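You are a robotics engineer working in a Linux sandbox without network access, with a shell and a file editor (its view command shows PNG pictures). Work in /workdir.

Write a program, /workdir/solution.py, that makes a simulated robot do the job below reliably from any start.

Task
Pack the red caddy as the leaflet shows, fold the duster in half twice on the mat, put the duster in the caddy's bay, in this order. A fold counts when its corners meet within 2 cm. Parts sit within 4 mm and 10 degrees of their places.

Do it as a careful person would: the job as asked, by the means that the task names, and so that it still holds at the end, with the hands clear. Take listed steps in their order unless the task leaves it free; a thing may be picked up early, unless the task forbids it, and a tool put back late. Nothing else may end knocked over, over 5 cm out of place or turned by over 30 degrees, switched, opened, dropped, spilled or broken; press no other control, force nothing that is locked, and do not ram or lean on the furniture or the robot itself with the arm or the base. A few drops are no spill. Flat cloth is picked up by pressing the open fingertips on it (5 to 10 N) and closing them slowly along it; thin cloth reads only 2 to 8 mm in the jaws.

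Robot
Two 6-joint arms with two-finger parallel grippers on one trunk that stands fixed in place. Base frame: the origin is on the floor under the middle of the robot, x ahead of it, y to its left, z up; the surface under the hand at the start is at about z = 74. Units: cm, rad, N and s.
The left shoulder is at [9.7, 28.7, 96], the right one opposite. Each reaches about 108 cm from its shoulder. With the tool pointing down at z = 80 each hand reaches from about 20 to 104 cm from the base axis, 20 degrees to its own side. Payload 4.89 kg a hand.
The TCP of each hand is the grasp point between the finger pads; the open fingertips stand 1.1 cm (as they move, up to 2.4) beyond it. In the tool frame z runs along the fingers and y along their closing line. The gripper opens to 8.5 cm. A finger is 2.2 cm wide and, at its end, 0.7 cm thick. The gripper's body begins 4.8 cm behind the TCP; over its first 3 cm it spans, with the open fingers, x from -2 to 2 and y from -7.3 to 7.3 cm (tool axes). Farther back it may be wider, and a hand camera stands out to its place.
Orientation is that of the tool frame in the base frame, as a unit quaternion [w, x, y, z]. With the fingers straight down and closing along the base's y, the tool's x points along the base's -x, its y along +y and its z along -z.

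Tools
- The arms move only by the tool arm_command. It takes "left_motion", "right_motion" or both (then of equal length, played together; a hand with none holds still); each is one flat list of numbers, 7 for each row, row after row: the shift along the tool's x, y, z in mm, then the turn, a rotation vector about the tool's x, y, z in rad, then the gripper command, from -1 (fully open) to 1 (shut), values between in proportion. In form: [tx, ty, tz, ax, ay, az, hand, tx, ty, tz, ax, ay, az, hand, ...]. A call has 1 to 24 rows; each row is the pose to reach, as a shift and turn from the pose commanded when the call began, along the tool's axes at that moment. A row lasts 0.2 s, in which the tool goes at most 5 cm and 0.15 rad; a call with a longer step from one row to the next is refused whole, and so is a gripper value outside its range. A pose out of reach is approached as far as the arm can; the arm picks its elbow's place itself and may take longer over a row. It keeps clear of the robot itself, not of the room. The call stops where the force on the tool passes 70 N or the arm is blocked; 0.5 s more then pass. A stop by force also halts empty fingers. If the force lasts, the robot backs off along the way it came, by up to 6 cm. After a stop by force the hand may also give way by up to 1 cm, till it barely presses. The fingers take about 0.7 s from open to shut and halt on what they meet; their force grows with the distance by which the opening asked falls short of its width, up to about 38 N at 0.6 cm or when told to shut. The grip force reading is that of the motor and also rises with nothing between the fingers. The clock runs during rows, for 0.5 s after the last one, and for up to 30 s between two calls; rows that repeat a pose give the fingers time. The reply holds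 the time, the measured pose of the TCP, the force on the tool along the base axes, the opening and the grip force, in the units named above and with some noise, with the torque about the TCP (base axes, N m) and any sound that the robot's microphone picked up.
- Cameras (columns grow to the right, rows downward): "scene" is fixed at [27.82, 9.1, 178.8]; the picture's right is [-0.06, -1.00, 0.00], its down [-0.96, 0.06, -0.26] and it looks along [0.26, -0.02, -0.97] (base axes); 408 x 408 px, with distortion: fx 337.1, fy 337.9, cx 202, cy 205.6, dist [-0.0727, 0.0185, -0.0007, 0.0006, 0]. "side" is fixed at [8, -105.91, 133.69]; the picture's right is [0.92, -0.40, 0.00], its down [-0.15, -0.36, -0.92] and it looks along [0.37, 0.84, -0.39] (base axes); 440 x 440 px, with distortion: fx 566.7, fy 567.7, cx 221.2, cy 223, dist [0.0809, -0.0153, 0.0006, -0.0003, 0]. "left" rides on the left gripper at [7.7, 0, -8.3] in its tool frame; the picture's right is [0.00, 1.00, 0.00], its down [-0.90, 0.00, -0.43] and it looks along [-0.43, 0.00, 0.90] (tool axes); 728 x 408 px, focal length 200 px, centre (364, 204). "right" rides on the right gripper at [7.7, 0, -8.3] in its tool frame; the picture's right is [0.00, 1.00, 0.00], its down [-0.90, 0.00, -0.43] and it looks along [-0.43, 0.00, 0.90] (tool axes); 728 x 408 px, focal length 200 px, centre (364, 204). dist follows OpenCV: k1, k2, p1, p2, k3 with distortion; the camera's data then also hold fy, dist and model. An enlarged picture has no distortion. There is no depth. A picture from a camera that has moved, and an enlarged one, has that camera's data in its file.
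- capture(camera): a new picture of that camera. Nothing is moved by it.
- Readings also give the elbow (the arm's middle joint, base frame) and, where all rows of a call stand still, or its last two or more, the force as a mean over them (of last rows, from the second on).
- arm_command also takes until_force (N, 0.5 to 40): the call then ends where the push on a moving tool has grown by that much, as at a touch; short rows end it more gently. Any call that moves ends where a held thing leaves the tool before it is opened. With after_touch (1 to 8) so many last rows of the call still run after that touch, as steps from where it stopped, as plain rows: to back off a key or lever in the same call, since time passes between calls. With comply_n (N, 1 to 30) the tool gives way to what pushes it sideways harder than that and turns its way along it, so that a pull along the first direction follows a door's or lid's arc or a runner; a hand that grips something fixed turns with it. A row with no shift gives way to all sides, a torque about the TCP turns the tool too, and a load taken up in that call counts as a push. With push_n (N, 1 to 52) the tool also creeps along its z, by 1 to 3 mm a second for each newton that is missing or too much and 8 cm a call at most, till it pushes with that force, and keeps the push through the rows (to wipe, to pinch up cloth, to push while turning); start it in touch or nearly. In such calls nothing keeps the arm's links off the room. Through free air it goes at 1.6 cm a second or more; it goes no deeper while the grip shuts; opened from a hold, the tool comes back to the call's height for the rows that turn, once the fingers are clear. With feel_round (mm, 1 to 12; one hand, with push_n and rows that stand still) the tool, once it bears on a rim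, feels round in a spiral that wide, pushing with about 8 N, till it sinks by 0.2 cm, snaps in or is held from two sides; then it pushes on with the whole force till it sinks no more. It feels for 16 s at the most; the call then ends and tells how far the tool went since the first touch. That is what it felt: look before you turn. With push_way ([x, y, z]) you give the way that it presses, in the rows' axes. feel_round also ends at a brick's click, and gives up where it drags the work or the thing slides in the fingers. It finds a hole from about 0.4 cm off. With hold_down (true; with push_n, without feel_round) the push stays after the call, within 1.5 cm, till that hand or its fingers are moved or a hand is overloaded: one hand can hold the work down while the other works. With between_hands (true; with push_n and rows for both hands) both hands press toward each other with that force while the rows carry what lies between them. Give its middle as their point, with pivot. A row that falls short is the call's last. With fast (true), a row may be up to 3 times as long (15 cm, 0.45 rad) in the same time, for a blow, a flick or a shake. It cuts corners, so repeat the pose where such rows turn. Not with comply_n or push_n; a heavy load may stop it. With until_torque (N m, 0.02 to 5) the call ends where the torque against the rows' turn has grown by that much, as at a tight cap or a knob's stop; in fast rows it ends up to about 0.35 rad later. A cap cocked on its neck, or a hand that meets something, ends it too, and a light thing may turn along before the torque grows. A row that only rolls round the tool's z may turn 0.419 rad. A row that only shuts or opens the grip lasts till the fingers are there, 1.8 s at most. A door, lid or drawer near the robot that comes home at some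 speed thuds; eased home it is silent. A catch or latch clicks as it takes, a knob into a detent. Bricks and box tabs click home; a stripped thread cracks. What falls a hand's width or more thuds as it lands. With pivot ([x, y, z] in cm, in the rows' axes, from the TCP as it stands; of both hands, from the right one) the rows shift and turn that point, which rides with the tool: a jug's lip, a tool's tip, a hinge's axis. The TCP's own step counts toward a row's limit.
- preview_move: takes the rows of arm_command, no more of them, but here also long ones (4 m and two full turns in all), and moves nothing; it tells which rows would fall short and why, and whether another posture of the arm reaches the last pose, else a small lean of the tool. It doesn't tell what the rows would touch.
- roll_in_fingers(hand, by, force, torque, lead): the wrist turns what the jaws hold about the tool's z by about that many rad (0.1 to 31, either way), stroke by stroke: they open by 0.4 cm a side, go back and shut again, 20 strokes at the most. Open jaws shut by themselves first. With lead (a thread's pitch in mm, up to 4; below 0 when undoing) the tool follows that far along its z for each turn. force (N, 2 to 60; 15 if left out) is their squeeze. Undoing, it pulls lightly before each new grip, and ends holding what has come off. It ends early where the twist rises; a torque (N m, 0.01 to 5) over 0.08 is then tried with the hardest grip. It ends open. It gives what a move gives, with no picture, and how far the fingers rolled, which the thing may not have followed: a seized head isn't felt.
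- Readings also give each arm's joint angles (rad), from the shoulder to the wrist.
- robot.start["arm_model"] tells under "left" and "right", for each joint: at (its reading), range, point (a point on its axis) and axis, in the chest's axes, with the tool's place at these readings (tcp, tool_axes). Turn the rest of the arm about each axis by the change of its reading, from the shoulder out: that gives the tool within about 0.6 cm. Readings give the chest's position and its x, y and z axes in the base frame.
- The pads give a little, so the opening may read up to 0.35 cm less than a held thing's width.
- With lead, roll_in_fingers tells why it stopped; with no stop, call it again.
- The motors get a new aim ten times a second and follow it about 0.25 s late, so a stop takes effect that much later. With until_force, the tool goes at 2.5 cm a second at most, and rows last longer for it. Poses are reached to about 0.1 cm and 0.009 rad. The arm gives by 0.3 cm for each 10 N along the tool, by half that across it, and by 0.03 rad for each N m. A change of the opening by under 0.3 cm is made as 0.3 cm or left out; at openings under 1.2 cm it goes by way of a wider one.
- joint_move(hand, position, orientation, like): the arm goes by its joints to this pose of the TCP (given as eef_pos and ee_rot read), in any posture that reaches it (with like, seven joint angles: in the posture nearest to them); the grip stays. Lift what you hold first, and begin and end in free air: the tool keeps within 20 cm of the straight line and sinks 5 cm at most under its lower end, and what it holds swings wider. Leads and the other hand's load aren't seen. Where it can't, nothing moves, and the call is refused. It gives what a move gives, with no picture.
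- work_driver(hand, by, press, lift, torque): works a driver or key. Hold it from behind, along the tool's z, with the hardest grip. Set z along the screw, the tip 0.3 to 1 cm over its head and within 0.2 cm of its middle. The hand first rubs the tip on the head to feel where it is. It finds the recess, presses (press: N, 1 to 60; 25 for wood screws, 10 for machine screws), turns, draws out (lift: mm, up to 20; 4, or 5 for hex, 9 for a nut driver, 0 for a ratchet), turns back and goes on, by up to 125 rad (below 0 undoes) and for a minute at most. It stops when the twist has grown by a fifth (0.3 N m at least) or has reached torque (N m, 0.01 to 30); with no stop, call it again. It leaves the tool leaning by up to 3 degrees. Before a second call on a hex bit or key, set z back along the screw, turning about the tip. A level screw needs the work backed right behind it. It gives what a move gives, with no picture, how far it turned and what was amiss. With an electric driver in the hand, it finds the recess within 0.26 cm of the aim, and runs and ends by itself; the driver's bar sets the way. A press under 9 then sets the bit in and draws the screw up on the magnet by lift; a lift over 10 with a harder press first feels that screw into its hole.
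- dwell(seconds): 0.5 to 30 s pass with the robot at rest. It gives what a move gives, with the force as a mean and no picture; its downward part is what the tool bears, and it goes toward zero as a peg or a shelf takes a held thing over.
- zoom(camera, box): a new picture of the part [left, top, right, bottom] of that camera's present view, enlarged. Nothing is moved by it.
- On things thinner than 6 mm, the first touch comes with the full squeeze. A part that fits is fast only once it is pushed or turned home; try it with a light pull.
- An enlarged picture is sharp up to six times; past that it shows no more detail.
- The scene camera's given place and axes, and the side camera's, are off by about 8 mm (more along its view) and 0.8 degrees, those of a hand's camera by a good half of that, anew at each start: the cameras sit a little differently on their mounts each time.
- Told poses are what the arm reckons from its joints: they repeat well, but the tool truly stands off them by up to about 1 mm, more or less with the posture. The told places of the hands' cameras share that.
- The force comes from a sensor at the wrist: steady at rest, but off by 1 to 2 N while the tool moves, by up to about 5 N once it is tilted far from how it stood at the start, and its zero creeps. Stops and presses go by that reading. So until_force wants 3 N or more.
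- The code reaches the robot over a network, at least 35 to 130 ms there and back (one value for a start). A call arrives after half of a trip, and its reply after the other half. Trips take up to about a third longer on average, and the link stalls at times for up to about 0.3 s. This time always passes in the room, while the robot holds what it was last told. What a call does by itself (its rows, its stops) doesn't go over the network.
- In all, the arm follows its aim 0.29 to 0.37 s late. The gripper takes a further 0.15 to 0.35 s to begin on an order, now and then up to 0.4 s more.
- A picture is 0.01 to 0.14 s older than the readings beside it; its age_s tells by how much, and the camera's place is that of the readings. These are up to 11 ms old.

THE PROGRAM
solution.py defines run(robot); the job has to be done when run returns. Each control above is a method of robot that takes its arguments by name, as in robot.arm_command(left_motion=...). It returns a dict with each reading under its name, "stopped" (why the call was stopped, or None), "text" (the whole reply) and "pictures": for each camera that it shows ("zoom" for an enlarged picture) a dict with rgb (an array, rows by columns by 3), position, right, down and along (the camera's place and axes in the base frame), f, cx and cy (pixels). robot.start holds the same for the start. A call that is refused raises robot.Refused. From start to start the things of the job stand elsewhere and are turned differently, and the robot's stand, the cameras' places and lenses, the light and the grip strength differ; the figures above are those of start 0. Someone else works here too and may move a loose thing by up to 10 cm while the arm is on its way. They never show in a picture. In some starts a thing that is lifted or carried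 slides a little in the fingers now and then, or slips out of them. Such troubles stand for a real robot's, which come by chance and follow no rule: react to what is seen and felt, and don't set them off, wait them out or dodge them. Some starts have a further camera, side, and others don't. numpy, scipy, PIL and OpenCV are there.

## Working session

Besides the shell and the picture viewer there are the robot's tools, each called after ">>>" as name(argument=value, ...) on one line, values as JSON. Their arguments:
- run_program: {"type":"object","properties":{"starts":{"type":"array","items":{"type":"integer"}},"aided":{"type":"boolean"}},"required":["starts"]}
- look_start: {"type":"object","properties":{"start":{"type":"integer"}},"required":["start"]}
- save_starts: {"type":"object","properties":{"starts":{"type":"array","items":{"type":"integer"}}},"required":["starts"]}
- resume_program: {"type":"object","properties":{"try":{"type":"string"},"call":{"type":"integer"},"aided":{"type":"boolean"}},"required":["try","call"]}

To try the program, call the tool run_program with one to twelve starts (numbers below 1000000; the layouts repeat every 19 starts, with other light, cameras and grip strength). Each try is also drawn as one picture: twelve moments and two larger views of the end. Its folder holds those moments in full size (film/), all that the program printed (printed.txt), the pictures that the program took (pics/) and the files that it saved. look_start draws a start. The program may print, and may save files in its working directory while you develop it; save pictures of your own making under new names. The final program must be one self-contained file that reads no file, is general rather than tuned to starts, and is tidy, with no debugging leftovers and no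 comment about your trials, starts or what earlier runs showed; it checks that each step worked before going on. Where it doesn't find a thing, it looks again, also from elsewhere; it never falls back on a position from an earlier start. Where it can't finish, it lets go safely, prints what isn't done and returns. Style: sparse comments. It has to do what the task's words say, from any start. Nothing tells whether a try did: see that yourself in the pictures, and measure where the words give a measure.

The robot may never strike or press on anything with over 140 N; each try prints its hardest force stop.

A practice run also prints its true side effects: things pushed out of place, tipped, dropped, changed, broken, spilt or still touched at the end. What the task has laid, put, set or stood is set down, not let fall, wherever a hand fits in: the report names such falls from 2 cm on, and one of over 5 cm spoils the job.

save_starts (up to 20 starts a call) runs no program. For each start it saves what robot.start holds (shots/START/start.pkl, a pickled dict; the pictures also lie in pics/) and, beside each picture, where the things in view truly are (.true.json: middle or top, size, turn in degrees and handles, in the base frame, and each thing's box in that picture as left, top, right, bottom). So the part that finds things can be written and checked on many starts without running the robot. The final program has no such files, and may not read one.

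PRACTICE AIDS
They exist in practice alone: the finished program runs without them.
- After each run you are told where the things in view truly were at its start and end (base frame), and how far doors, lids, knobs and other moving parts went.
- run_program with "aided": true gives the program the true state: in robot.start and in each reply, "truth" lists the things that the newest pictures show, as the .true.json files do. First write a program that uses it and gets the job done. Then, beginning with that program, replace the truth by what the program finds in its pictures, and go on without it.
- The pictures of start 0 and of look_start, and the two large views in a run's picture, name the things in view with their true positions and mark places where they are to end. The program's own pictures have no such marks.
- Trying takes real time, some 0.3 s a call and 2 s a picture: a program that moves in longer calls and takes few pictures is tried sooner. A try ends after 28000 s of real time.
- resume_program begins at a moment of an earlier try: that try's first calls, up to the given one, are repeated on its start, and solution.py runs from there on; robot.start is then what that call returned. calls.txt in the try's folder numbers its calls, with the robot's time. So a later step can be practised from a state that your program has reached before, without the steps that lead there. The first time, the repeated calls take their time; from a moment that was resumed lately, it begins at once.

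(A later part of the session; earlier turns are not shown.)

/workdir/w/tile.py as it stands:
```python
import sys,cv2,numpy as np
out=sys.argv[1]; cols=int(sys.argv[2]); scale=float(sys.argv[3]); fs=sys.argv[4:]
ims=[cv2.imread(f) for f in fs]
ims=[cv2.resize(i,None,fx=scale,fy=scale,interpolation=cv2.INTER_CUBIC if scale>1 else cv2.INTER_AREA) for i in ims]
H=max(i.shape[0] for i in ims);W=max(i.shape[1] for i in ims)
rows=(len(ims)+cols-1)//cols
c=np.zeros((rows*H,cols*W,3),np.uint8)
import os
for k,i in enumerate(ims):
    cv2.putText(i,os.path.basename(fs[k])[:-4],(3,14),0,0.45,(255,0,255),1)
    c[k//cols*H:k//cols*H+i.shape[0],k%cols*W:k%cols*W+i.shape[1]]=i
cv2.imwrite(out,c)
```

>>> run_program(starts=[1,2,3,6,7,8], aided=true)

```text
start 1: the program crashed; ended at 31 s after 8 calls; force stops 0; side effects: none; picture: runs/011_start1/film.png
truly, at the start (base frame, cm): breakdown caddy middle [55.0, -39.9, 75.3], turned -90.0 degrees; chain lube can middle [64.7, -18.7, 79.4], turned -90.0 degrees; brake fluid bottle middle [64.5, 3.3, 78.4], turned -90.0 degrees; bulb carton middle [64.6, -7.7, 77.3], turned -90.0 degrees; patch tin middle [54.1, -7.8, 75.7], turned -90.0 degrees; fuse carton middle [44.2, -18.9, 75.6], turned -90.0 degrees; tape roll middle [54.0, 3.2, 75.4], turned -90.0 degrees; spark plug carton middle [54.2, -18.8, 75.6], turned -90.0 degrees; box spanner middle [44.0, -2.9, 75.5], turned -90.0 degrees; duster middle [71.8, 25.6, 75.9], its own corners [[65.6, 32.8, 75.6], [69.7, 25.7, 74.1], [67.7, 20.9, 74.8], [77.0, 33.2, 74.1]], 25% lying open; mat top [54.1, -7.8, 74.5], turned -90.0 degrees; caddy's bay top [46.4, -39.9, 74.3], turned -90.0 degrees; rubber mat middle [54.1, -7.8, 74.2], turned -90.0 degrees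; leaflet middle [85.7, -12.3, 87.3], turned -91.0 degrees
truly, at the end (base frame, cm): breakdown caddy middle [55.0, -39.9, 75.3], turned -90.0 degrees; chain lube can middle [69.5, -33.7, 80.3], turned -89.0 degrees; brake fluid bottle middle [69.6, -39.9, 79.3], turned -90.0 degrees; bulb carton middle [69.6, -46.1, 78.2], turned -90.0 degrees; patch tin middle [54.1, -7.8, 75.7], turned -90.0 degrees; fuse carton middle [44.2, -18.9, 75.6], turned -90.0 degrees; tape roll middle [54.0, 3.2, 75.4], turned -90.0 degrees; spark plug carton middle [54.2, -18.8, 75.6], turned -90.0 degrees; box spanner middle [44.0, -2.9, 75.5], turned -90.0 degrees; duster middle [71.8, 25.6, 75.9], its own corners [[65.6, 32.8, 75.6], [69.7, 25.7, 74.1], [67.7, 20.9, 74.8], [77.0, 33.2, 74.1]], 25% lying open; mat top [54.1, -7.8, 74.5], turned -90.0 degrees; caddy's bay top [46.4, -39.9, 74.3], turned -90.0 degrees; rubber mat middle [54.1, -7.8, 74.2], turned -90.0 degrees; leaflet middle [85.7, -12.3, 87.3], turned -91.0 degrees
Traceback (most recent call last):
  File "solution.py", line 788, in run
    x.quickpack(); d.park()
    ~~~~~~~~~~~^^
  File "solution.py", line 784, in quickpack
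    a.follow(dict(pos=at(a.pos,max(a.pos[2],88))),dict(pos=at(c,88),rot=R,width=min(8.5,part.width+3)),dict(pos=at(c,zg),step=3),dict(count=1),dict(width=0),
    ~~~~~~~~^^^^^^^^^^^^^^^^^^^^^^^^^^^^^^^^^^^^^^^^^^^^^^^^^^^^^^^^^^^^^^^^^^^^^^^^^^^^^^^^^^^^^^^^^^^^^^^^^^^^^^^^^^^^^^^^^^^^^^^^^^^^^^^^^^^^^^^^^^^^^^^^^
  File "solution.py", line 163, in follow
    return self.play(self.path(*legs), **options)
           ~~~~~~~~~^^^^^^^^^^^^^^^^^^^^^^^^^^^^^
  File "solution.py", line 154, in play
    return self.rig.play({self: poses}, **options)
           ~~~~~~~~~~~~~^^^^^^^^^^^^^^^^^^^^^^^^^^
  File "solution.py", line 199, in play
    self.reply = self.robot.arm_command(**motions, **options)
                 ~~~~~~~~~~~~~~~~~~~~~~^^^^^^^^^^^^^^^^^^^^^^
Refused: row 1 steps farther than a row can; nothing moved

start 2: the program ran to its end; ended at 289 s after 80 calls; force stops 0; side effects: none; picture: runs/011_start2/film.png
truly, at the start (base frame, cm): breakdown caddy middle [49.9, -32.5, 75.3], turned -91.0 degrees; chain lube can middle [61.0, -13.5, 79.4], turned -90.0 degrees; brake fluid bottle middle [61.0, 8.5, 78.4], turned -90.0 degrees; bulb carton middle [61.0, -2.5, 77.3], turned -90.0 degrees; patch tin middle [50.5, -2.5, 75.7], turned -90.0 degrees; fuse carton middle [40.5, -13.5, 75.6], turned -90.0 degrees; tape roll middle [50.5, 8.5, 75.4], turned -90.0 degrees; spark plug carton middle [50.5, -13.5, 75.6], turned -90.0 degrees; box spanner middle [40.5, 2.5, 75.5], turned -90.0 degrees; duster middle [63.1, 28.6, 75.9], its own corners [[56.5, 35.2, 75.5], [61.1, 28.3, 74.1], [57.8, 23.9, 74.4], [68.7, 35.8, 74.1]], 25% lying open; mat top [50.5, -2.5, 74.5], turned -90.0 degrees; caddy's bay top [41.3, -32.4, 74.3], turned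 -91.0 degrees; leaflet middle [81.0, -8.5, 87.3], turned -92.0 degrees; rubber mat middle [50.5, -2.5, 74.2], turned -90.0 degrees
truly, at the end (base frame, cm): breakdown caddy middle [49.9, -32.5, 75.3], turned -91.0 degrees; chain lube can middle [64.5, -26.6, 80.3], turned -91.0 degrees; brake fluid bottle middle [64.4, -32.7, 79.3], turned -91.0 degrees; bulb carton middle [64.3, -39.0, 78.2], turned -91.0 degrees; patch tin middle [58.5, -26.6, 76.6], turned -91.0 degrees; fuse carton middle [58.5, -32.9, 77.0], turned -91.0 degrees; tape roll middle [58.3, -38.9, 76.3], turned -91.0 degrees; spark plug carton middle [52.9, -28.0, 76.5], turned -91.0 degrees; box spanner middle [52.8, -37.5, 76.9], turned -91.0 degrees; duster middle [43.6, -7.8, 75.5], its own corners [[55.5, -3.8, 75.6], [38.4, 7.4, 74.6], [52.0, -14.0, 74.9], [49.4, -13.8, 75.8]], 40% lying open; mat top [50.5, -2.5, 74.5], turned -90.0 degrees; caddy's bay top [41.3, -32.4, 74.3], turned -91.0 degrees; rubber mat middle [50.5, -2.5, 74.2], turned -90.0 degrees
5, 76.1)
   tip [43.8  9.3] 78 {1: np.float64(4.5), -1: np.float64(9.5)} (1, 0.2, 74.6)
   tip [43.1  6.1] 105 {1: np.float64(30.5), -1: np.float64(4.0)} (1, 3.3, 74.6)
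   tip [ 64.7 -15.4] 53 {1: np.float64(20.5), -1: np.float64(31.5)} (3, 6.6, 74.6)
  pair 4.7 26.4 [64.1  9.2] [ 64.2 -14.5]
  grips 0.0 0.0 [2.29, -1.86]
  touch [(np.float64(-0.04), 0.5), (np.float64(-0.03), 0.8)] 196.8
  shut [(0.24, 4.7), (0.84, 5.3)] 202.1
left w 0.24 F [-0.3 -1.  -0.4] [(0, [0.9, -0.0, -1.6])]
right w 0.77 F [ 0.  -0.3 -0.2] []
  hang t 208.1 [[33.2, 9.9, 104.4], [27.3, 9.9, 84.5], [34.1, -0.7, 94.9], [32.2, -11.2, 98.7]] 0.16
round 3 area 280 t 221.8 [[64.7, 8.9, 76.5], [42.9, 9.6, 74.9], [55.5, -1.1, 74.6], [58.9, -11.3, 74.6]] 0.37
   tip [65.   8.9] 35 {1: np.float64(19.5), -1: np.float64(5.0)} (0, 0.3, 76.5)
   tip [43.   9.5] 73 {1: np.float64(4.5), -1: np.float64(9.0)} (1, 0.1, 74.9)
   tip [42.4  6.4] 104 {1: np.float64(24.0), -1: np.float64(4.0)} (1, 3.2, 74.9)
   tip [ 58.  -12.2] 144 {1: np.float64(8.0), -1: np.float64(25.5)} (3, 1.3, 74.6)
   tip [ 64.  -15.2] 57 {1: np.float64(21.0), -1: np.float64(8.0)} (3, 6.4, 74.6)
  pair 5.0 31 [43.4  6.6] [56.2 -7.7]
  grips 0.7 0.73 [-0.67, -0.45]
  touch [(np.float64(0.15), 0.7), (np.float64(0.27), 1.9)] 228.9
  shut [(1.08, 5.9), (0.33, 5.8)] 237.7
left w 0.92 F [ 0.7 -1.3 -0.4] [(1, [0.0, 1.3, 1.3])]
right w 0.24 F [-0.6 -0.2 -0.4] []
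  hang t 243.8 [[69.4, -2.1, 87.7], [69.2, 8.2, 106.2], [69.9, -12.0, 94.9], [68.0, -14.1, 95.0]] 0.19
round 4 area 321 t 253.9 [[55.7, -2.1, 75.7], [38.2, 8.0, 74.6], [50.2, -11.6, 75.1], [47.1, -14.2, 74.6]] 0.43
   tip [55.8 -2.3] 83 {1: np.float64(16.0), -1: np.float64(11.5)} (0, 0.2, 75.7)
   tip [37.7  8. ] 77 {1: np.float64(22.0), -1: np.float64(22.0)} (1, 0.5, 74.6)
   tip [ 36.4 -12.8] 142 {1: np.float64(8.0), -1: np.float64(21.0)} (3, 10.8, 74.6)
   tip [ 40.8 -18.7] 116 {1: np.float64(4.5), -1: np.float64(9.0)} (3, 7.7, 74.6)
   tip [ 45.9 -18.9] 109 {1: np.float64(13.5), -1: np.float64(6.5)} (3, 4.9, 74.6)
  pair 4.2 31 [38.1  7.1] [37.2 -9.6]
  grips 0.1 -0.06 [0.55, 0.53]
  touch [(np.float64(0.19), 0.9), (np.float64(0.25), 1.9)] 261.0
  shut [(0.33, 5.7), (0.44, 3.8)] 270.3
left w 0.29 F [-0.3 -0.9 -0.7] [(1, [0.7, 0.4, 1.0])]
right w 0.24 F [ 0.2  0.4 -0.3] []
  hang t 276.7 [[69.4, -3.8, 88.0], [68.5, 6.6, 106.5], [74.9, -9.1, 95.0], [68.0, -12.3, 91.9]] 0.16
end area 299 t 289.0 [[55.5, -3.8, 75.6], [38.4, 7.4, 74.6], [52.0, -14.0, 74.9], [49.4, -13.8, 75.8]] 0.4

start 3: the program crashed; ended at 272 s after 72 calls; force stops 0; side effects: none; picture: runs/011_start3/film.png
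truly, at the start (base frame, cm): breakdown caddy middle [70.0, -34.3, 75.3], turned -86.0 degrees; chain lube can middle [81.0, -13.5, 79.4], turned -90.0 degrees; brake fluid bottle middle [81.0, 8.5, 78.4], turned -90.0 degrees; bulb carton middle [81.0, -2.5, 77.3], turned -90.0 degrees; patch tin middle [70.5, -2.5, 75.7], turned -90.0 degrees; fuse carton middle [60.5, -13.5, 75.6], turned -90.0 degrees; tape roll middle [70.5, 8.5, 75.4], turned -90.0 degrees; spark plug carton middle [70.5, -13.5, 75.6], turned -90.0 degrees; box spanner middle [60.5, 2.5, 75.5], turned -90.0 degrees; duster middle [78.6, 28.3, 75.8], its own corners [[70.7, 33.3, 76.7], [76.2, 28.5, 74.2], [73.7, 23.4, 74.6], [85.8, 36.0, 74.1]], 27% lying open; mat top [70.5, -2.5, 74.5], turned -90.0 degrees; caddy's bay top [61.4, -34.9, 74.3], turned -86.0 degrees; rubber mat middle [70.5, -2.5, 74.2], turned -90.0 degrees
truly, at the end (base frame, cm): breakdown caddy middle [70.0, -34.3, 75.3], turned -86.0 degrees; chain lube can middle [84.1, -27.1, 80.3], turned -86.0 degrees; brake fluid bottle middle [84.5, -33.4, 79.3], turned -86.0 degrees; bulb carton middle [85.0, -39.5, 78.2], turned -86.0 degrees; patch tin middle [78.0, -27.7, 76.6], turned -86.0 degrees; fuse carton middle [78.5, -34.0, 76.5], turned -86.0 degrees; tape roll middle [79.1, -39.9, 76.3], turned -86.0 degrees; spark plug carton middle [72.5, -29.5, 76.5], turned -86.0 degrees; box spanner middle [73.2, -38.9, 76.4], turned -86.0 degrees; duster middle [63.3, 1.2, 75.8], its own corners [[73.7, 8.2, 74.6], [68.7, 3.0, 75.0], [71.7, -5.9, 75.4], [61.6, -8.2, 75.1]], 34% lying open; mat top [70.5, -2.5, 74.5], turned -90.0 degrees; caddy's bay top [61.4, -34.9, 74.3], turned -86.0 degrees; rubber mat middle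 [70.5, -2.5, 74.2], turned -90.0 degrees; leaflet middle [101.6, -10.4, 87.3], turned -95.0 degrees
(18.5), -1: np.float64(9.5)} (1, 13.4, 74.7)
   tip [ 55.4 -11.1] 66 {1: np.float64(17.0), -1: np.float64(19.5)} (3, 5.0, 74.6)
   tip [72.8 -6.2] 65 {1: np.float64(7.5), -1: np.float64(12.0)} (2, 0.2, 76.1)
  pair 5.4 31 [ 56.1 -10.4] [58.1  4.2]
  grips 1.7 -0.14 [-0.52, -0.49]
  touch [(np.float64(0.75), -0.2), (np.float64(0.05), 1.6)] 229.4
  shut [(0.24, 1.6), (1.04, 4.4)] 243.5
left w 0.24 F [ 0.  -0.4 -1.1] []
right w 0.36 F [-1.4  0.5 -0.3] [(3, [-3.0, -1.1, 2.1])]
  hang t 250.5 [[93.0, 6.8, 91.2], [93.1, 3.2, 98.4], [94.8, -6.4, 97.5], [89.9, -8.7, 106.2]] 0.17
round 4 area 261 t 262.9 [[73.7, 8.2, 74.6], [68.7, 3.0, 75.0], [71.7, -5.9, 75.4], [61.6, -8.2, 75.1]] 0.34
   tip [73.7  8.2] 88 {1: np.float64(9.0), -1: np.float64(9.0)} (0, 0.1, 74.6)
   tip [66.2 11.3] 140 {1: np.float64(10.5), -1: np.float64(9.0)} (0, 8.1, 74.6)
   tip [57.5  7.5] 116 {1: np.float64(19.0), -1: np.float64(10.5)} (1, 12.1, 75.0)
   tip [ 57.3 -10.3] 65 {1: np.float64(16.5), -1: np.float64(15.0)} (3, 4.8, 75.1)
   tip [71.9 -5.8] 92 {1: np.float64(9.0), -1: np.float64(16.0)} (2, 0.2, 75.4)
  pair 4.8 31 [71.1 -5.2] [60.2 -8.3]
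  grips 10.5 -1.3 [0.2, 1.41]
Traceback (most recent call last):
  File "solution.py", line 801, in run
    d.lay_by_two(c[2:],o.centre,c[1])
    ~~~~~~~~~~~~^^^^^^^^^^^^^^^^^^^^^
  File "solution.py", line 691, in lay_by_two
    if not self.pinch(grips):
           ~~~~~~~~~~^^^^^^^
  File "solution.py", line 658, in pinch
    arm.move(over(arm, -0.7), step=0.3, until_force=3)
    ~~~~~~~~^^^^^^^^^^^^^^^^^^^^^^^^^^^^^^^^^^^^^^^^^^
  File "solution.py", line 167, in move
    return self.play(poses + poses[-1:] * hold, **options)
           ~~~~~~~~~^^^^^^^^^^^^^^^^^^^^^^^^^^^^^^^^^^^^^^
  File "solution.py", line 154, in play
    return self.rig.play({self: poses}, **options)
           ~~~~~~~~~~~~~^^^^^^^^^^^^^^^^^^^^^^^^^^
  File "solution.py", line 199, in play
    self.reply = self.robot.arm_command(**motions, **options)
                 ~~~~~~~~~~~~~~~~~~~~~~^^^^^^^^^^^^^^^^^^^^^^
Refused: row 1 steps farther than a row can; nothing moved

start 6: the program ran to its end; ended at 345 s after 76 calls; force stops 0; side effects: none; picture: runs/011_start6/film.png
truly, at the start (base frame, cm): breakdown caddy middle [70.2, -39.2, 75.3], turned -92.0 degrees; chain lube can middle [81.0, -18.5, 79.4], turned -90.0 degrees; brake fluid bottle middle [81.0, 3.5, 78.4], turned -90.0 degrees; bulb carton middle [81.0, -7.5, 77.3], turned -90.0 degrees; patch tin middle [70.5, -7.5, 75.7], turned -90.0 degrees; fuse carton middle [60.5, -18.5, 75.6], turned -90.0 degrees; tape roll middle [70.5, 3.5, 75.4], turned -90.0 degrees; spark plug carton middle [70.5, -18.5, 75.6], turned -90.0 degrees; box spanner middle [60.5, -2.5, 75.5], turned -90.0 degrees; duster middle [86.0, 26.5, 75.9], its own corners [[78.4, 31.8, 75.6], [84.0, 25.6, 74.1], [84.3, 19.1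, 78.2], [90.0, 36.2, 73.9]], 26% lying open; mat top [70.5, -7.5, 74.5], turned -90.0 degrees; caddy's bay top [61.7, -38.9, 74.3], turned -92.0 degrees; rubber mat middle [70.5, -7.5, 74.2], turned -90.0 degrees
truly, at the end (base frame, cm): breakdown caddy middle [70.2, -39.2, 75.3], turned -92.0 degrees; chain lube can middle [85.0, -33.5, 80.3], turned -85.0 degrees; brake fluid bottle middle [84.8, -39.7, 79.3], turned -92.0 degrees; bulb carton middle [84.6, -45.9, 78.2], turned -92.0 degrees; patch tin middle [78.9, -33.3, 76.6], turned -82.0 degrees; fuse carton middle [78.7, -39.7, 76.5], turned -92.0 degrees; tape roll middle [78.6, -45.8, 76.3], turned -80.0 degrees; spark plug carton middle [73.3, -34.7, 76.5], turned -92.0 degrees; box spanner middle [73.0, -44.2, 76.4], turned -92.0 degrees; duster middle [66.4, -9.1, 74.9], its own corners [[75.1, -24.2, 74.6], [63.5, -20.3, 75.5], [59.5, 6.6, 75.1], [80.2, 0.2, 74.6]], 77% lying open; mat top [70.5, -7.5, 74.5], turned -90.0 degrees; caddy's bay top [61.7, -38.9, 74.3], turned -92.0 degrees; rubber mat middle [70.5, -7.5, 74.2], turned -90.0 degrees
{1: np.float64(6.5), -1: np.float64(8.5)} (2, 7.9, 74.1)
   tip [ 60.8 -24. ] 137 {1: np.float64(20.5), -1: np.float64(7.0)} (3, 8.8, 74.6)
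   tip [ 76.7 -10.3] 99 {1: np.float64(13.0), -1: np.float64(16.5)} (1, 5.9, 76.2)
  pair 2.6 26.4 [ 52.6 -15.9] [69.1 -1.7]
  grips 0.9 -0.86 [1.25, 0.62]
  touch [(np.float64(0.14), 1.4), (np.float64(0.16), 0.8)] 206.2
  shut [(0.19, 3.1), (0.19, 0.2)] 220.5
left w 0.19 F [ 0.2  0.  -0.7] [(0, [1.1, -0.0, -0.7])]
right w 0.19 F [ 0.5  0.3 -0.5] [(2, [1.3, 0.1, -0.0])]
  hang t 226.8 [[87.7, 4.1, 103.3], [93.6, 2.5, 90.6], [87.4, -18.9, 102.9], [89.1, -9.3, 84.2]] 0.18
round 3 area 317 t 237.0 [[55.7, 3.1, 75.4], [72.2, 2.3, 75.0], [56.5, -18.0, 74.7], [77.3, -9.7, 76.9]] 0.42
   tip [55.9  3.1] 42 {1: np.float64(16.0), -1: np.float64(16.5)} (0, 0.2, 75.4)
   tip [ 56.6 -18.1] 60 {1: np.float64(14.0), -1: np.float64(6.0)} (2, 0.2, 74.7)
   tip [ 77.6 -11.5] 147 {1: np.float64(6.0), -1: np.float64(8.0)} (3, 1.8, 76.9)
   tip [77.8 -7.9] 131 {1: np.float64(6.5), -1: np.float64(6.0)} (3, 1.9, 76.9)
   tip [77.1  0.6] 65 {1: np.float64(6.0), -1: np.float64(6.0)} (1, 5.2, 75.0)
  pair 6.6 26.4 [56.8  2.7] [76.2  0.4]
  grips 6.2 1.45 [0.01, 0.12]
  touch [(np.float64(-0.01), 0.7), (np.float64(0.11), 1.1)] 244.8
  shut [(0.19, 5.0), (0.19, 4.2)] 259.1
left w 0.19 F [ 0.4  0.  -0.5] [(0, [1.1, -0.0, -1.2])]
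right w 0.19 F [-0.2  0.  -0.4] []
  hang t 267.0 [[52.9, 3.2, 104.1], [48.1, -15.9, 104.1], [46.9, -17.9, 78.1], [54.9, -0.7, 82.8]] 0.12
round 4 area 501 t 284.1 [[84.0, 3.2, 75.9], [82.9, -11.4, 76.1], [57.3, -16.8, 76.4], [62.7, -1.0, 74.6]] 0.65
   tip [84.6  3.2] 29 {1: np.float64(5.0), -1: np.float64(8.5)} (0, 0.6, 75.9)
   tip [65.   1.5] 146 {1: np.float64(5.5), -1: np.float64(8.5)} (3, 3.4, 74.6)
   tip [60.7  0.4] 130 {1: np.float64(13.0), -1: np.float64(7.5)} (3, 2.5, 74.6)
   tip [ 57.5 -19.6] 88 {1: np.float64(28.0), -1: np.float64(16.5)} (2, 2.8, 76.4)
   tip [ 84.8 -17. ] 86 {1: np.float64(18.5), -1: np.float64(28.0)} (1, 5.9, 76.1)
  pair 0.9 26.4 [ 58.2 -18.9] [ 84.  -16.4]
  grips 1.8 -4.61 [-1.52, -2.26]
  touch [(np.float64(1.17), 0.6), (np.float64(0.12), 1.3)] 292.3
  shut [(0.16, 0.1), (0.24, 4.1)] 324.9
left w 0.16 F [ 0.1  0.4 -0.5] [(2, [0.4, 1.0, 1.8])]
right w 0.24 F [-0.2  0.   0. ] []
  hang t 332.6 [[84.4, -24.2, 86.2], [90.5, -16.8, 106.7], [88.2, 6.3, 100.2], [86.1, -1.0, 80.2]] 0.15
end area 587 t 344.4 [[75.1, -24.2, 74.6], [63.5, -20.3, 75.5], [59.5, 6.6, 75.1], [80.2, 0.2, 74.6]] 0.77

start 7: the program ran to its end; ended at 258 s after 76 calls; force stops 0; side effects: none; picture: runs/011_start7/film.png
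truly, at the start (base frame, cm): breakdown caddy middle [61.5, -28.5, 75.3], turned -90.0 degrees; chain lube can middle [71.0, -8.5, 79.4], turned -90.0 degrees; brake fluid bottle middle [71.0, 13.5, 78.4], turned -90.0 degrees; bulb carton middle [71.0, 2.5, 77.3], turned -90.0 degrees; patch tin middle [60.5, 2.5, 75.7], turned -90.0 degrees; fuse carton middle [50.5, -8.5, 75.6], turned -90.0 degrees; tape roll middle [60.5, 13.5, 75.4], turned -90.0 degrees; spark plug carton middle [60.5, -8.5, 75.6], turned -90.0 degrees; box spanner middle [50.5, 7.5, 75.5], turned -90.0 degrees; duster middle [77.4, 34.6, 76.0], its own corners [[70.3, 40.4, 75.8], [75.2, 34.4, 74.3], [72.9, 29.0, 74.1], [83.1, 41.6, 74.1]], 24% lying open; mat top [60.5, 2.5, 74.5], turned -90.0 degrees; caddy's bay top [52.9, -28.5, 74.3], turned -90.0 degrees; rubber mat middle [60.5, 2.5, 74.2], turned -90.0 degrees
truly, at the end (base frame, cm): breakdown caddy middle [61.5, -28.5, 75.3], turned -90.0 degrees; chain lube can middle [76.0, -22.3, 80.3], turned -90.0 degrees; brake fluid bottle middle [79.2, -14.5, 75.4], turned 1.0 degrees; bulb carton middle [76.2, -34.7, 78.2], turned -90.0 degrees; patch tin middle [70.0, -22.4, 76.6], turned -90.0 degrees; fuse carton middle [70.0, -28.7, 76.5], turned -90.0 degrees; tape roll middle [70.0, -34.8, 76.3], turned -83.0 degrees; spark plug carton middle [64.4, -23.9, 76.5], turned -90.0 degrees; box spanner middle [64.4, -33.4, 76.9], turned -90.0 degrees; duster middle [58.8, 7.3, 75.3], its own corners [[69.8, 21.2, 74.6], [61.9, 10.0, 74.6], [51.0, -10.5, 75.0], [60.4, 10.0, 76.1]], 38% lying open; mat top [60.5, 2.5, 74.5], turned -90.0 degrees; caddy's bay top [52.9, -28.5, 74.3], turned -90.0 degrees; rubber mat middle [60.5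, 2.5, 74.2], turned -90.0 degrees
64(27.0), -1: np.float64(20.5)} (2, 0.4, 74.8)
   tip [70.4 15.4] 131 {1: np.float64(6.0), -1: np.float64(10.5)} (0, 5.5, 74.6)
  pair 4.6 31 [57.  18.1] [52.5 -1.6]
  grips 0.2 -0.23 [0.58, 0.68]
  touch [(np.float64(0.23), 0.6), (np.float64(0.29), 1.4)] 170.2
  shut [(0.0, 3.2), (0.0, 1.4)] 175.5
left w 0.0 F [ 0.5 -0.1 -0.1] []
right w 0.0 F [ 0.6  0.2 -0.8] []
round 2 area 279 t 184.1 [[69.6, 21.0, 74.6], [61.8, 9.9, 74.6], [51.0, -11.0, 74.9], [60.1, 9.8, 76.0]] 0.38
   tip [69.5 20.8] 90 {1: np.float64(14.0), -1: np.float64(7.0)} (0, 0.2, 74.6)
   tip [56.3 18.9] 112 {1: np.float64(29.5), -1: np.float64(14.0)} (3, 9.9, 76.0)
   tip [ 51.1 -11. ] 38 {1: np.float64(26.5), -1: np.float64(20.0)} (2, 0.1, 74.9)
   tip [70.4 15.2] 130 {1: np.float64(6.5), -1: np.float64(12.5)} (0, 5.9, 74.6)
  pair 4.6 31 [57.  18.2] [52.3 -1.4]
  grips 0.2 -0.23 [0.58, 0.66]
  touch [(np.float64(0.25), 0.6), (np.float64(0.3), 0.8)] 191.2
  shut [(0.0, 3.2), (0.0, 1.7)] 200.9
left w 0.0 F [ 0.2 -0.4 -0.4] []
right w 0.0 F [ 0.7 -0.5 -0.7] []
round 3 area 281 t 209.5 [[69.6, 21.1, 74.6], [61.8, 9.9, 74.6], [51.0, -10.9, 74.9], [60.1, 9.8, 76.0]] 0.38
   tip [69.6 20.9] 90 {1: np.float64(14.0), -1: np.float64(7.0)} (0, 0.2, 74.6)
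   tip [56.4 19. ] 112 {1: np.float64(29.0), -1: np.float64(14.0)} (3, 9.9, 76.0)
   tip [ 51.3 -10.9] 42 {1: np.float64(26.5), -1: np.float64(16.5)} (2, 0.3, 74.9)
   tip [70.4 15.3] 130 {1: np.float64(6.5), -1: np.float64(11.5)} (0, 5.9, 74.6)
  pair 4.6 31 [57.1 18.3] [52.3 -1.3]
  grips 0.2 -0.24 [0.58, 0.66]
  touch [(np.float64(0.27), 0.8), (np.float64(0.26), 0.8)] 216.6
  shut [(0.0, 2.9), (0.0, 2.7)] 223.6
left w 0.0 F [ 0.4 -0.3 -0.2] []
right w 0.0 F [ 0.5 -1.  -0.4] []
round 4 area 282 t 232.9 [[69.7, 21.1, 74.6], [61.9, 10.0, 74.6], [51.0, -10.9, 74.9], [60.3, 10.0, 76.1]] 0.39
   tip [70.5 15.2] 129 {1: np.float64(6.5), -1: np.float64(11.5)} (0, 6.0, 74.6)
   tip [69.6 21.1] 90 {1: np.float64(14.0), -1: np.float64(7.0)} (0, 0.1, 74.6)
   tip [56.4 19.1] 113 {1: np.float64(29.0), -1: np.float64(14.0)} (3, 9.9, 76.1)
   tip [ 51.3 -10.9] 42 {1: np.float64(26.5), -1: np.float64(20.0)} (2, 0.3, 74.9)
  pair 4.7 31 [57.1 18.4] [52.3 -1.2]
  grips 0.2 -0.24 [0.6, 0.67]
  touch [(np.float64(0.25), 0.4), (np.float64(0.25), 1.5)] 240.0
  shut [(0.0, 4.6), (0.0, 3.9)] 245.1
left w 0.0 F [ 0.3 -0.2 -0.1] []
right w 0.0 F [ 0.5  0.5 -1.2] []
end area 280 t 257.7 [[69.8, 21.2, 74.6], [61.9, 10.0, 74.6], [51.0, -10.5, 75.0], [60.4, 10.0, 76.1]] 0.38

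start 8: the program ran to its end; ended at 298 s after 79 calls; force stops 0; side effects: none; picture: runs/011_start8/film.png
truly, at the start (base frame, cm): breakdown caddy middle [59.8, -34.3, 75.3], turned -90.0 degrees; chain lube can middle [71.0, -13.5, 79.4], turned -90.0 degrees; brake fluid bottle middle [71.0, 8.5, 78.4], turned -90.0 degrees; bulb carton middle [71.0, -2.5, 77.3], turned -90.0 degrees; patch tin middle [60.5, -2.5, 75.7], turned -90.0 degrees; fuse carton middle [50.5, -13.5, 75.6], turned -90.0 degrees; tape roll middle [60.5, 8.5, 75.4], turned -90.0 degrees; spark plug carton middle [60.5, -13.5, 75.6], turned -90.0 degrees; box spanner middle [50.5, 2.5, 75.5], turned -90.0 degrees; duster middle [70.9, 31.8, 76.0], its own corners [[62.8, 33.5, 76.2], [68.0, 30.8, 74.1], [69.2, 24.9, 74.7], [73.6, 41.0, 73.9]], 24% lying open; mat top [60.5, -2.5, 74.5], turned -90.0 degrees; caddy's bay top [51.2, -34.3, 74.3], turned -90.0 degrees; rubber mat middle [60.5, -2.5, 74.2], turned -90.0 degrees; leaflet middle [90.9, -7.8, 87.3], turned -89.0 degrees
truly, at the end (base frame, cm): breakdown caddy middle [59.8, -34.3, 75.3], turned -90.0 degrees; chain lube can middle [74.3, -28.1, 80.3], turned -90.0 degrees; brake fluid bottle middle [75.0, -34.3, 77.8], turned -91.0 degrees; bulb carton middle [74.3, -40.6, 78.2], turned -90.0 degrees; patch tin middle [68.3, -28.3, 76.6], turned -90.0 degrees; fuse carton middle [68.4, -34.6, 76.5], turned -90.0 degrees; tape roll middle [68.3, -40.6, 76.3], turned -90.0 degrees; spark plug carton middle [62.7, -29.7, 76.5], turned -90.0 degrees; box spanner middle [62.8, -39.2, 76.9], turned -90.0 degrees; duster middle [54.8, 1.7, 75.1], its own corners [[59.8, 12.4, 74.8], [69.6,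 -2.3, 74.6], [46.1, -15.1, 75.2], [57.2, 6.1, 74.6]], 57% lying open; mat top [60.5, -2.5, 74.5], turned -90.0 degrees; caddy's bay top [51.2, -34.3, 74.3], turned -90.0 degrees; rubber mat middle [60.5, -2.5, 74.2], turned -90.0 degrees
] 0.17
round 2 area 508 t 189.3 [[67.8, -2.5, 74.8], [73.4, -12.1, 74.6], [46.2, -14.2, 75.3], [50.9, 9.8, 74.7]] 0.66
   tip [72.7  4.7] 100 {1: np.float64(24.0), -1: np.float64(17.5)} (0, 8.8, 74.8)
   tip [49.2  9.2] 70 {1: np.float64(8.0), -1: np.float64(25.0)} (3, 1.8, 74.7)
   tip [ 46.5 -14.2] 78 {1: np.float64(27.5), -1: np.float64(6.5)} (2, 0.3, 75.3)
   tip [ 73.4 -12.1] 96 {1: np.float64(18.0), -1: np.float64(28.0)} (1, 0.0, 74.6)
  pair 1.4 26.4 [ 72.7 -11.4] [ 47.3 -13.5]
  grips 1.9 -4.63 [-1.46, -2.16]
  touch [(np.float64(0.11), 0.9), (np.float64(0.13), 0.7)] 198.5
  shut [(0.33, 4.6), (0.0, 3.4)] 208.2
left w 0.27 F [ 0.4  0.4 -0.5] [(2, [0.8, -0.0, -1.0])]
right w 0.0 F [-0.2 -0.2 -1.1] [(1, [1.3, 0.5, 2.8])]
round 3 area 493 t 219.3 [[67.7, -2.6, 74.9], [73.2, -12.8, 74.6], [46.8, -14.0, 76.3], [50.9, 9.8, 74.7]] 0.64
   tip [72.8  4.5] 98 {1: np.float64(24.0), -1: np.float64(18.0)} (0, 8.8, 74.9)
   tip [49.2  8.9] 72 {1: np.float64(8.5), -1: np.float64(25.5)} (3, 2.0, 74.7)
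   tip [ 46.9 -14.1] 59 {1: np.float64(5.5), -1: np.float64(7.0)} (2, 0.1, 76.3)
   tip [ 73.1 -12.8] 89 {1: np.float64(18.5), -1: np.float64(25.5)} (1, 0.1, 74.6)
  pair 1.6 26.4 [ 72.3 -12.1] [ 47.5 -13.2]
  grips 2.0 -1.53 [0.24, -0.61]
  touch [(np.float64(0.13), 1.1), (np.float64(0.11), 0.8)] 227.6
  shut [(0.15, 3.5), (0.27, 10.5)] 236.6
left w 0.09 F [-0.1  0.3 -0.2] [(1, [-1.2, -0.3, 2.9])]
right w 0.27 F [ 0.5 -0.1 -0.9] [(2, [1.2, -0.1, -1.2])]
  hang t 244.8 [[39.5, -8.3, 76.6], [49.0, -11.1, 81.4], [43.4, -15.5, 104.1], [45.1, -15.9, 80.8]] 0.15
round 4 area 295 t 257.7 [[41.7, -10.0, 74.7], [51.3, -13.5, 74.6], [74.7, -14.7, 75.8], [51.6, -12.6, 74.7]] 0.4
   tip [ 74.9 -15. ] 38 {1: np.float64(15.0), -1: np.float64(28.0)} (2, 0.3, 75.8)
   tip [44.5 -7.5] 137 {1: np.float64(8.5), -1: np.float64(17.5)} (0, 3.8, 74.7)
   tip [ 39.2 -12.9] 86 {1: np.float64(13.0), -1: np.float64(8.5)} (0, 3.8, 74.7)
   tip [ 48.7 -20.7] 129 {1: np.float64(28.0), -1: np.float64(13.0)} (1, 7.7, 74.6)
  pair 5.3 26.4 [ 48.9 -19.7] [ 73.9 -14.7]
  grips 2.3 -4.51 [-2.18, -2.67]
  touch [(np.float64(0.38), 0.9), (np.float64(-0.05), 0.5)] 267.6
  shut [(0.24, 1.0), (0.24, 4.0)] 278.6
left w 0.24 F [ 0.4  0.5 -0.1] []
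right w 0.24 F [ 0.4  0.1 -0.8] [(2, [0.5, -0.0, -1.4])]
  hang t 287.2 [[84.1, 4.8, 94.6], [78.1, -3.3, 82.9], [78.3, -15.6, 104.4], [75.9, 5.8, 91.6]] 0.17
end area 436 t 298.1 [[59.8, 12.4, 74.8], [69.6, -2.3, 74.6], [46.1, -15.1, 75.2], [57.2, 6.1, 74.6]] 0.57
```

```bash
cd /workdir && head -30 w/top.log
```

```text
top - 04:24:31 up  1:01,  0 users,  load average: 0.05, 0.05, 0.00
Tasks: 100 total, 1 running, 99 sleep, 0 d-sleep, 0 stopped, 0 zombie
%Cpu(s):  0.0 us,  0.0 sy,  0.0 ni,100.0 id,  0.0 wa,  0.0 hi,  0.0 si,  0.0 st 
MiB Mem :   3984.7 total,   3357.5 free,    578.7 used,    266.1 buff/cache     
MiB Swap:      0.0 total,      0.0 free,      0.0 used.   3406.0 avail Mem 

  PID USER      PR  NI    VIRT    RES    SHR S  %CPU  %MEM     TIME+ COMMAND
    1 root      10 -10   73468  19684  10128 S   0.0   0.5   0:09.74 process_a+
    2 root      20   0       0      0      0 S   0.0   0.0   0:00.00 kthreadd
    3 root      20   0       0      0      0 S   0.0   0.0   0:00.00 pool_work+
    4 root       0 -20       0      0      0 I   0.0   0.0   0:00.00 kworker/R+
    5 root       0 -20       0      0      0 I   0.0   0.0   0:00.00 kworker/R+
    6 root       0 -20       0      0      0 I   0.0   0.0   0:00.00 kworker/R+
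    7 root       0 -20       0      0      0 I   0.0   0.0   0:00.00 kworker/R+
top - 04:25:31 up  1:02,  0 users,  load average: 0.02, 0.03, 0.00
Tasks: 99 total, 1 running, 98 sleep, 0 d-sleep, 0 stopped, 0 zombie
%Cpu(s):  0.0 us,  0.0 sy,  0.0 ni,100.0 id,  0.0 wa,  0.0 hi,  0.0 si,  0.0 st 
MiB Mem :   3984.7 total,   3430.4 free,    570.1 used,    201.9 buff/cache     
MiB Swap:      0.0 total,      0.0 free,      0.0 used.   3414.7 avail Mem 

  PID USER      PR  NI    VIRT    RES    SHR S  %CPU  %MEM     TIME+ COMMAND
  439 root      20   0   21604  15936   5612 S   5.0   0.4   0:11.11 python3.13
    1 root      10 -10   70860  17604  10128 S   0.0   0.4   0:09.95 process_a+
    2 root      20   0       0      0      0 S   0.0   0.0   0:00.00 kthreadd
    3 root      20   0       0      0      0 S   0.0   0.0   0:00.00 pool_work+
    4 root       0 -20       0      0      0 I   0.0   0.0   0:00.00 kworker/R+
    5 root       0 -20       0      0      0 I   0.0   0.0   0:00.00 kworker/R+
    6 root       0 -20       0      0      0 I   0.0   0.0   0:00.00 kworker/R+
top - 04:26:31 up  1:03,  0 users,  load average: 0.00, 0.03, 0.00
Tasks: 100 total, 1 running, 99 sleep, 0 d-sleep, 0 stopped, 0 zombie
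```

```bash
cd /workdir && python w/tile.py w/a.png 7 0.7 $(for s in 2 3 6 7 8; do ls runs/011_start$s/pics/*zoom.png | head -7; [ $s = 3 ] && echo runs/011_start3/pics/000_scene.png; done); for s in 2 3 6 7 8; do echo == $s; grep -v "tip\|touch\|grips" runs/011_start$s/printed.txt | cut -c1-150 | head -16; done
```

```text
== 2
begin t 82.5 [[56.5, 35.2, 75.5], [61.1, 28.3, 74.1], [57.8, 23.9, 74.4], [68.7, 35.8, 74.1]] 0.25
   sharpest [72.9 32.7] (3, 5.2, 74.1)
  shut [(0.29, 4.6)] 91.6
left w 0.29 F [ 0.4 -0.1 -0.6] [(3, [0.6, 1.7, 2.9])]
round 0 area 244 t 112.1 [[57.2, 3.9, 74.6], [47.6, 15.1, 75.9], [50.0, -2.8, 74.9], [42.4, -10.9, 74.6]] 0.33
  pair 2.9 26.4 [56.1  3.9] [ 41.4 -15.8]
  shut [(0.24, 5.3), (0.29, 6.3)] 131.6
left w 0.24 F [-0.2 -0.1 -0.6] [(0, [1.0, 0.0, -0.8])]
right w 0.29 F [ 0.1 -0.6  0.2] []
  hang t 137.4 [[33.3, 10.3, 103.8], [28.2, 9.9, 85.8], [34.7, -1.7, 94.8], [31.7, -11.3, 99.1]] 0.18
round 1 area 300 t 149.6 [[64.5, 10.1, 75.8], [44.0, 9.6, 74.6], [57.4, -2.1, 74.6], [60.9, -10.8, 74.6]] 0.4
  pair 3.4 26.4 [63.8  9.3] [ 63.8 -15.2]
  shut [(0.24, 3.4), (0.24, 4.9)] 167.6
left w 0.24 F [-0.3 -0.3 -0.3] [(0, [0.8, -0.0, -1.3])]
right w 0.24 F [ 0.2 -0.3 -0.8] []
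  hang t 174.1 [[33.2, 10.2, 104.2], [25.6, 9.6, 86.0], [33.1, -1.5, 95.1], [32.1, -12.4, 99.6]] 0.18
== 3
begin t 84.1 [[70.7, 33.3, 76.7], [76.2, 28.5, 74.2], [73.7, 23.4, 74.6], [85.8, 36.0, 74.1]] 0.27
   sharpest [89.3 32.2] (3, 5.2, 74.1)
  shut [(0.2, 4.1)] 92.6
left w 0.2 F [-0.2  0.  -1.2] [(3, [0.5, 3.4, 3.0])]
round 0 area 335 t 113.0 [[77.1, 5.7, 74.6], [69.9, 14.5, 74.6], [68.9, -5.1, 74.6], [65.6, -13.7, 74.6]] 0.44
  pair 4.6 31 [ 60.8 -15.4] [62.1  1.4]
  shut [(0.0, -0.3), (0.92, 6.0)] 147.4
left w 0.0 F [-0.5 -0.1 -1.1] []
right w 0.84 F [-0.4 -0.3  0.4] [(3, [-3.5, -2.0, 2.9])]
round 1 area 333 t 160.6 [[77.3, 5.4, 74.6], [69.9, 14.2, 74.6], [69.2, -5.2, 74.6], [64.5, -14.0, 74.6]] 0.44
  pair 6.1 31 [ 60.5 -15.9] [62.   1.3]
  shut [(0.2, 1.5), (0.24, 5.3)] 172.8
left w 0.2 F [-0.2 -0.3 -0.7] []
right w 0.24 F [-0.2  0.3  0.3] [(3, [-3.3, -1.5, 1.3])]
  hang t 179.0 [[89.5, 4.0, 89.1], [91.1, 2.8, 95.7], [92.4, -6.0, 95.9], [90.2, -9.6, 106.1]] 0.17
round 2 area 267 t 195.3 [[74.2, 5.6, 74.6], [70.2, 3.5, 74.8], [72.6, -6.0, 74.6], [60.7, -8.8, 74.6]] 0.36
== 6
begin t 81.4 [[78.4, 31.8, 75.6], [84.0, 25.6, 74.1], [84.3, 19.1, 78.2], [90.0, 36.2, 73.9]] 0.26
   sharpest [89.9 36. ] (3, 0.2, 73.9)
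  shut [(0.0, 3.3)] 111.1
left w 0.0 F [ 0.3 -0.1 -0.5] [(3, [-1.8, -0.1, 3.1])]
round 0 area 57 t 119.0 [[78.3, 31.9, 75.6], [84.0, 25.6, 74.1], [83.7, 20.1, 77.6], [89.9, 36.8, 73.9]] 0.26
   sharpest [90.6 27.2] (1, 6.8, 74.1)
  shut [(0.29, 4.1)] 128.6
left w 0.29 F [ 0.   0.  -0.7] []
round 1 area 214 t 149.9 [[68.8, -0.4, 74.8], [71.8, -5.7, 76.4], [65.3, -17.1, 77.6], [63.9, -15.6, 74.6]] 0.29
  pair 4.7 31 [ 60.7 -22.6] [ 69.7 -15.9]
  shut [(0.0, -0.1), (0.29, 8.3)] 189.6
left w 0.0 F [-0.1  0.  -0.5] [(2, [1.7, -4.6, -0.7])]
right w 0.29 F [ 0.5  0.5 -0.2] []
round 2 area 278 t 198.4 [[69.0, -0.6, 74.8], [72.7, -6.0, 76.2], [51.6, -15.5, 74.1], [64.2, -15.9, 74.6]] 0.36
  pair 2.6 26.4 [ 52.6 -15.9] [69.1 -1.7]
  shut [(0.19, 3.1), (0.19, 0.2)] 220.5
== 7
begin t 101.4 [[70.3, 40.4, 75.8], [75.2, 34.4, 74.3], [72.9, 29.0, 74.1], [83.1, 41.6, 74.1]] 0.24
   sharpest [73.  28.7] (2, 0.3, 74.1)
  shut [(0.21, 4.1)] 125.3
left w 0.21 F [0.3 0.2 0.3] [(2, [0.6, 0.0, -0.4])]
round 0 area 276 t 143.1 [[69.7, 20.8, 74.6], [61.6, 9.7, 74.6], [50.9, -11.5, 75.0], [60.1, 9.7, 76.1]] 0.37
  pair 4.8 31 [57.1 17.8] [53.  -1.9]
  shut [(0.0, 4.9), (0.0, 3.7)] 155.2
left w 0.0 F [ 0.2 -0.2 -0.3] []
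right w 0.0 F [ 0.3  0.4 -1. ] []
round 1 area 279 t 163.1 [[69.7, 20.9, 74.6], [61.7, 9.8, 74.6], [51.0, -11.3, 74.8], [60.1, 9.7, 76.1]] 0.38
  pair 4.6 31 [57.  18.1] [52.5 -1.6]
  shut [(0.0, 3.2), (0.0, 1.4)] 175.5
left w 0.0 F [ 0.5 -0.1 -0.1] []
right w 0.0 F [ 0.6  0.2 -0.8] []
round 2 area 279 t 184.1 [[69.6, 21.0, 74.6], [61.8, 9.9, 74.6], [51.0, -11.0, 74.9], [60.1, 9.8, 76.0]] 0.38
  pair 4.6 31 [57.  18.2] [52.3 -1.4]
== 8
begin t 87.6 [[62.8, 33.5, 76.2], [68.0, 30.8, 74.1], [69.2, 24.9, 74.7], [73.6, 41.0, 73.9]] 0.24
   sharpest [62.6 31. ] (0, 2.5, 76.2)
  shut [(0.27, 5.3)] 101.5
left w 0.24 F [-0.1  0.2 -0.8] [(0, [0.2, 1.1, 0.5])]
round 0 area 265 t 118.9 [[50.8, -6.7, 74.6], [58.0, -5.0, 76.4], [65.8, 8.6, 75.0], [66.8, 0.8, 75.2]] 0.35
  pair 3.9 31 [ 51.7 -15.2] [64.4 -4.8]
  shut [(0.48, 4.3), (0.24, 5.0)] 135.4
left w 0.36 F [-0.1 -0.2  0. ] [(3, [-1.9, 3.1, 2.4])]
right w 0.24 F [ 1.1  0.2 -1.1] []
  hang t 141.8 [[39.7, -10.5, 100.3], [43.9, -7.9, 94.9], [41.4, 0.6, 83.7], [43.6, 9.3, 105.1]] 0.18
round 1 area 380 t 154.5 [[65.4, -11.6, 75.1], [62.4, -6.6, 74.7], [50.4, 1.1, 74.9], [72.6, 9.6, 74.7]] 0.48
  pair 1.8 26.4 [51.4  0.8] [72.4  8.5]
  shut [(0.33, 3.2), (0.24, 4.1)] 172.9
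left w 0.15 F [ 0.2  0.2 -0.3] [(3, [1.3, -1.4, 2.6])]
right w 0.24 F [ 0.8  0.3 -1.3] [(2, [1.0, 0.0, -0.9])]
  hang t 179.1 [[79.7, -2.4, 83.9], [78.0, -11.0, 79.0], [77.8, -14.5, 103.8], [77.2, 9.2, 99.6]] 0.17
```

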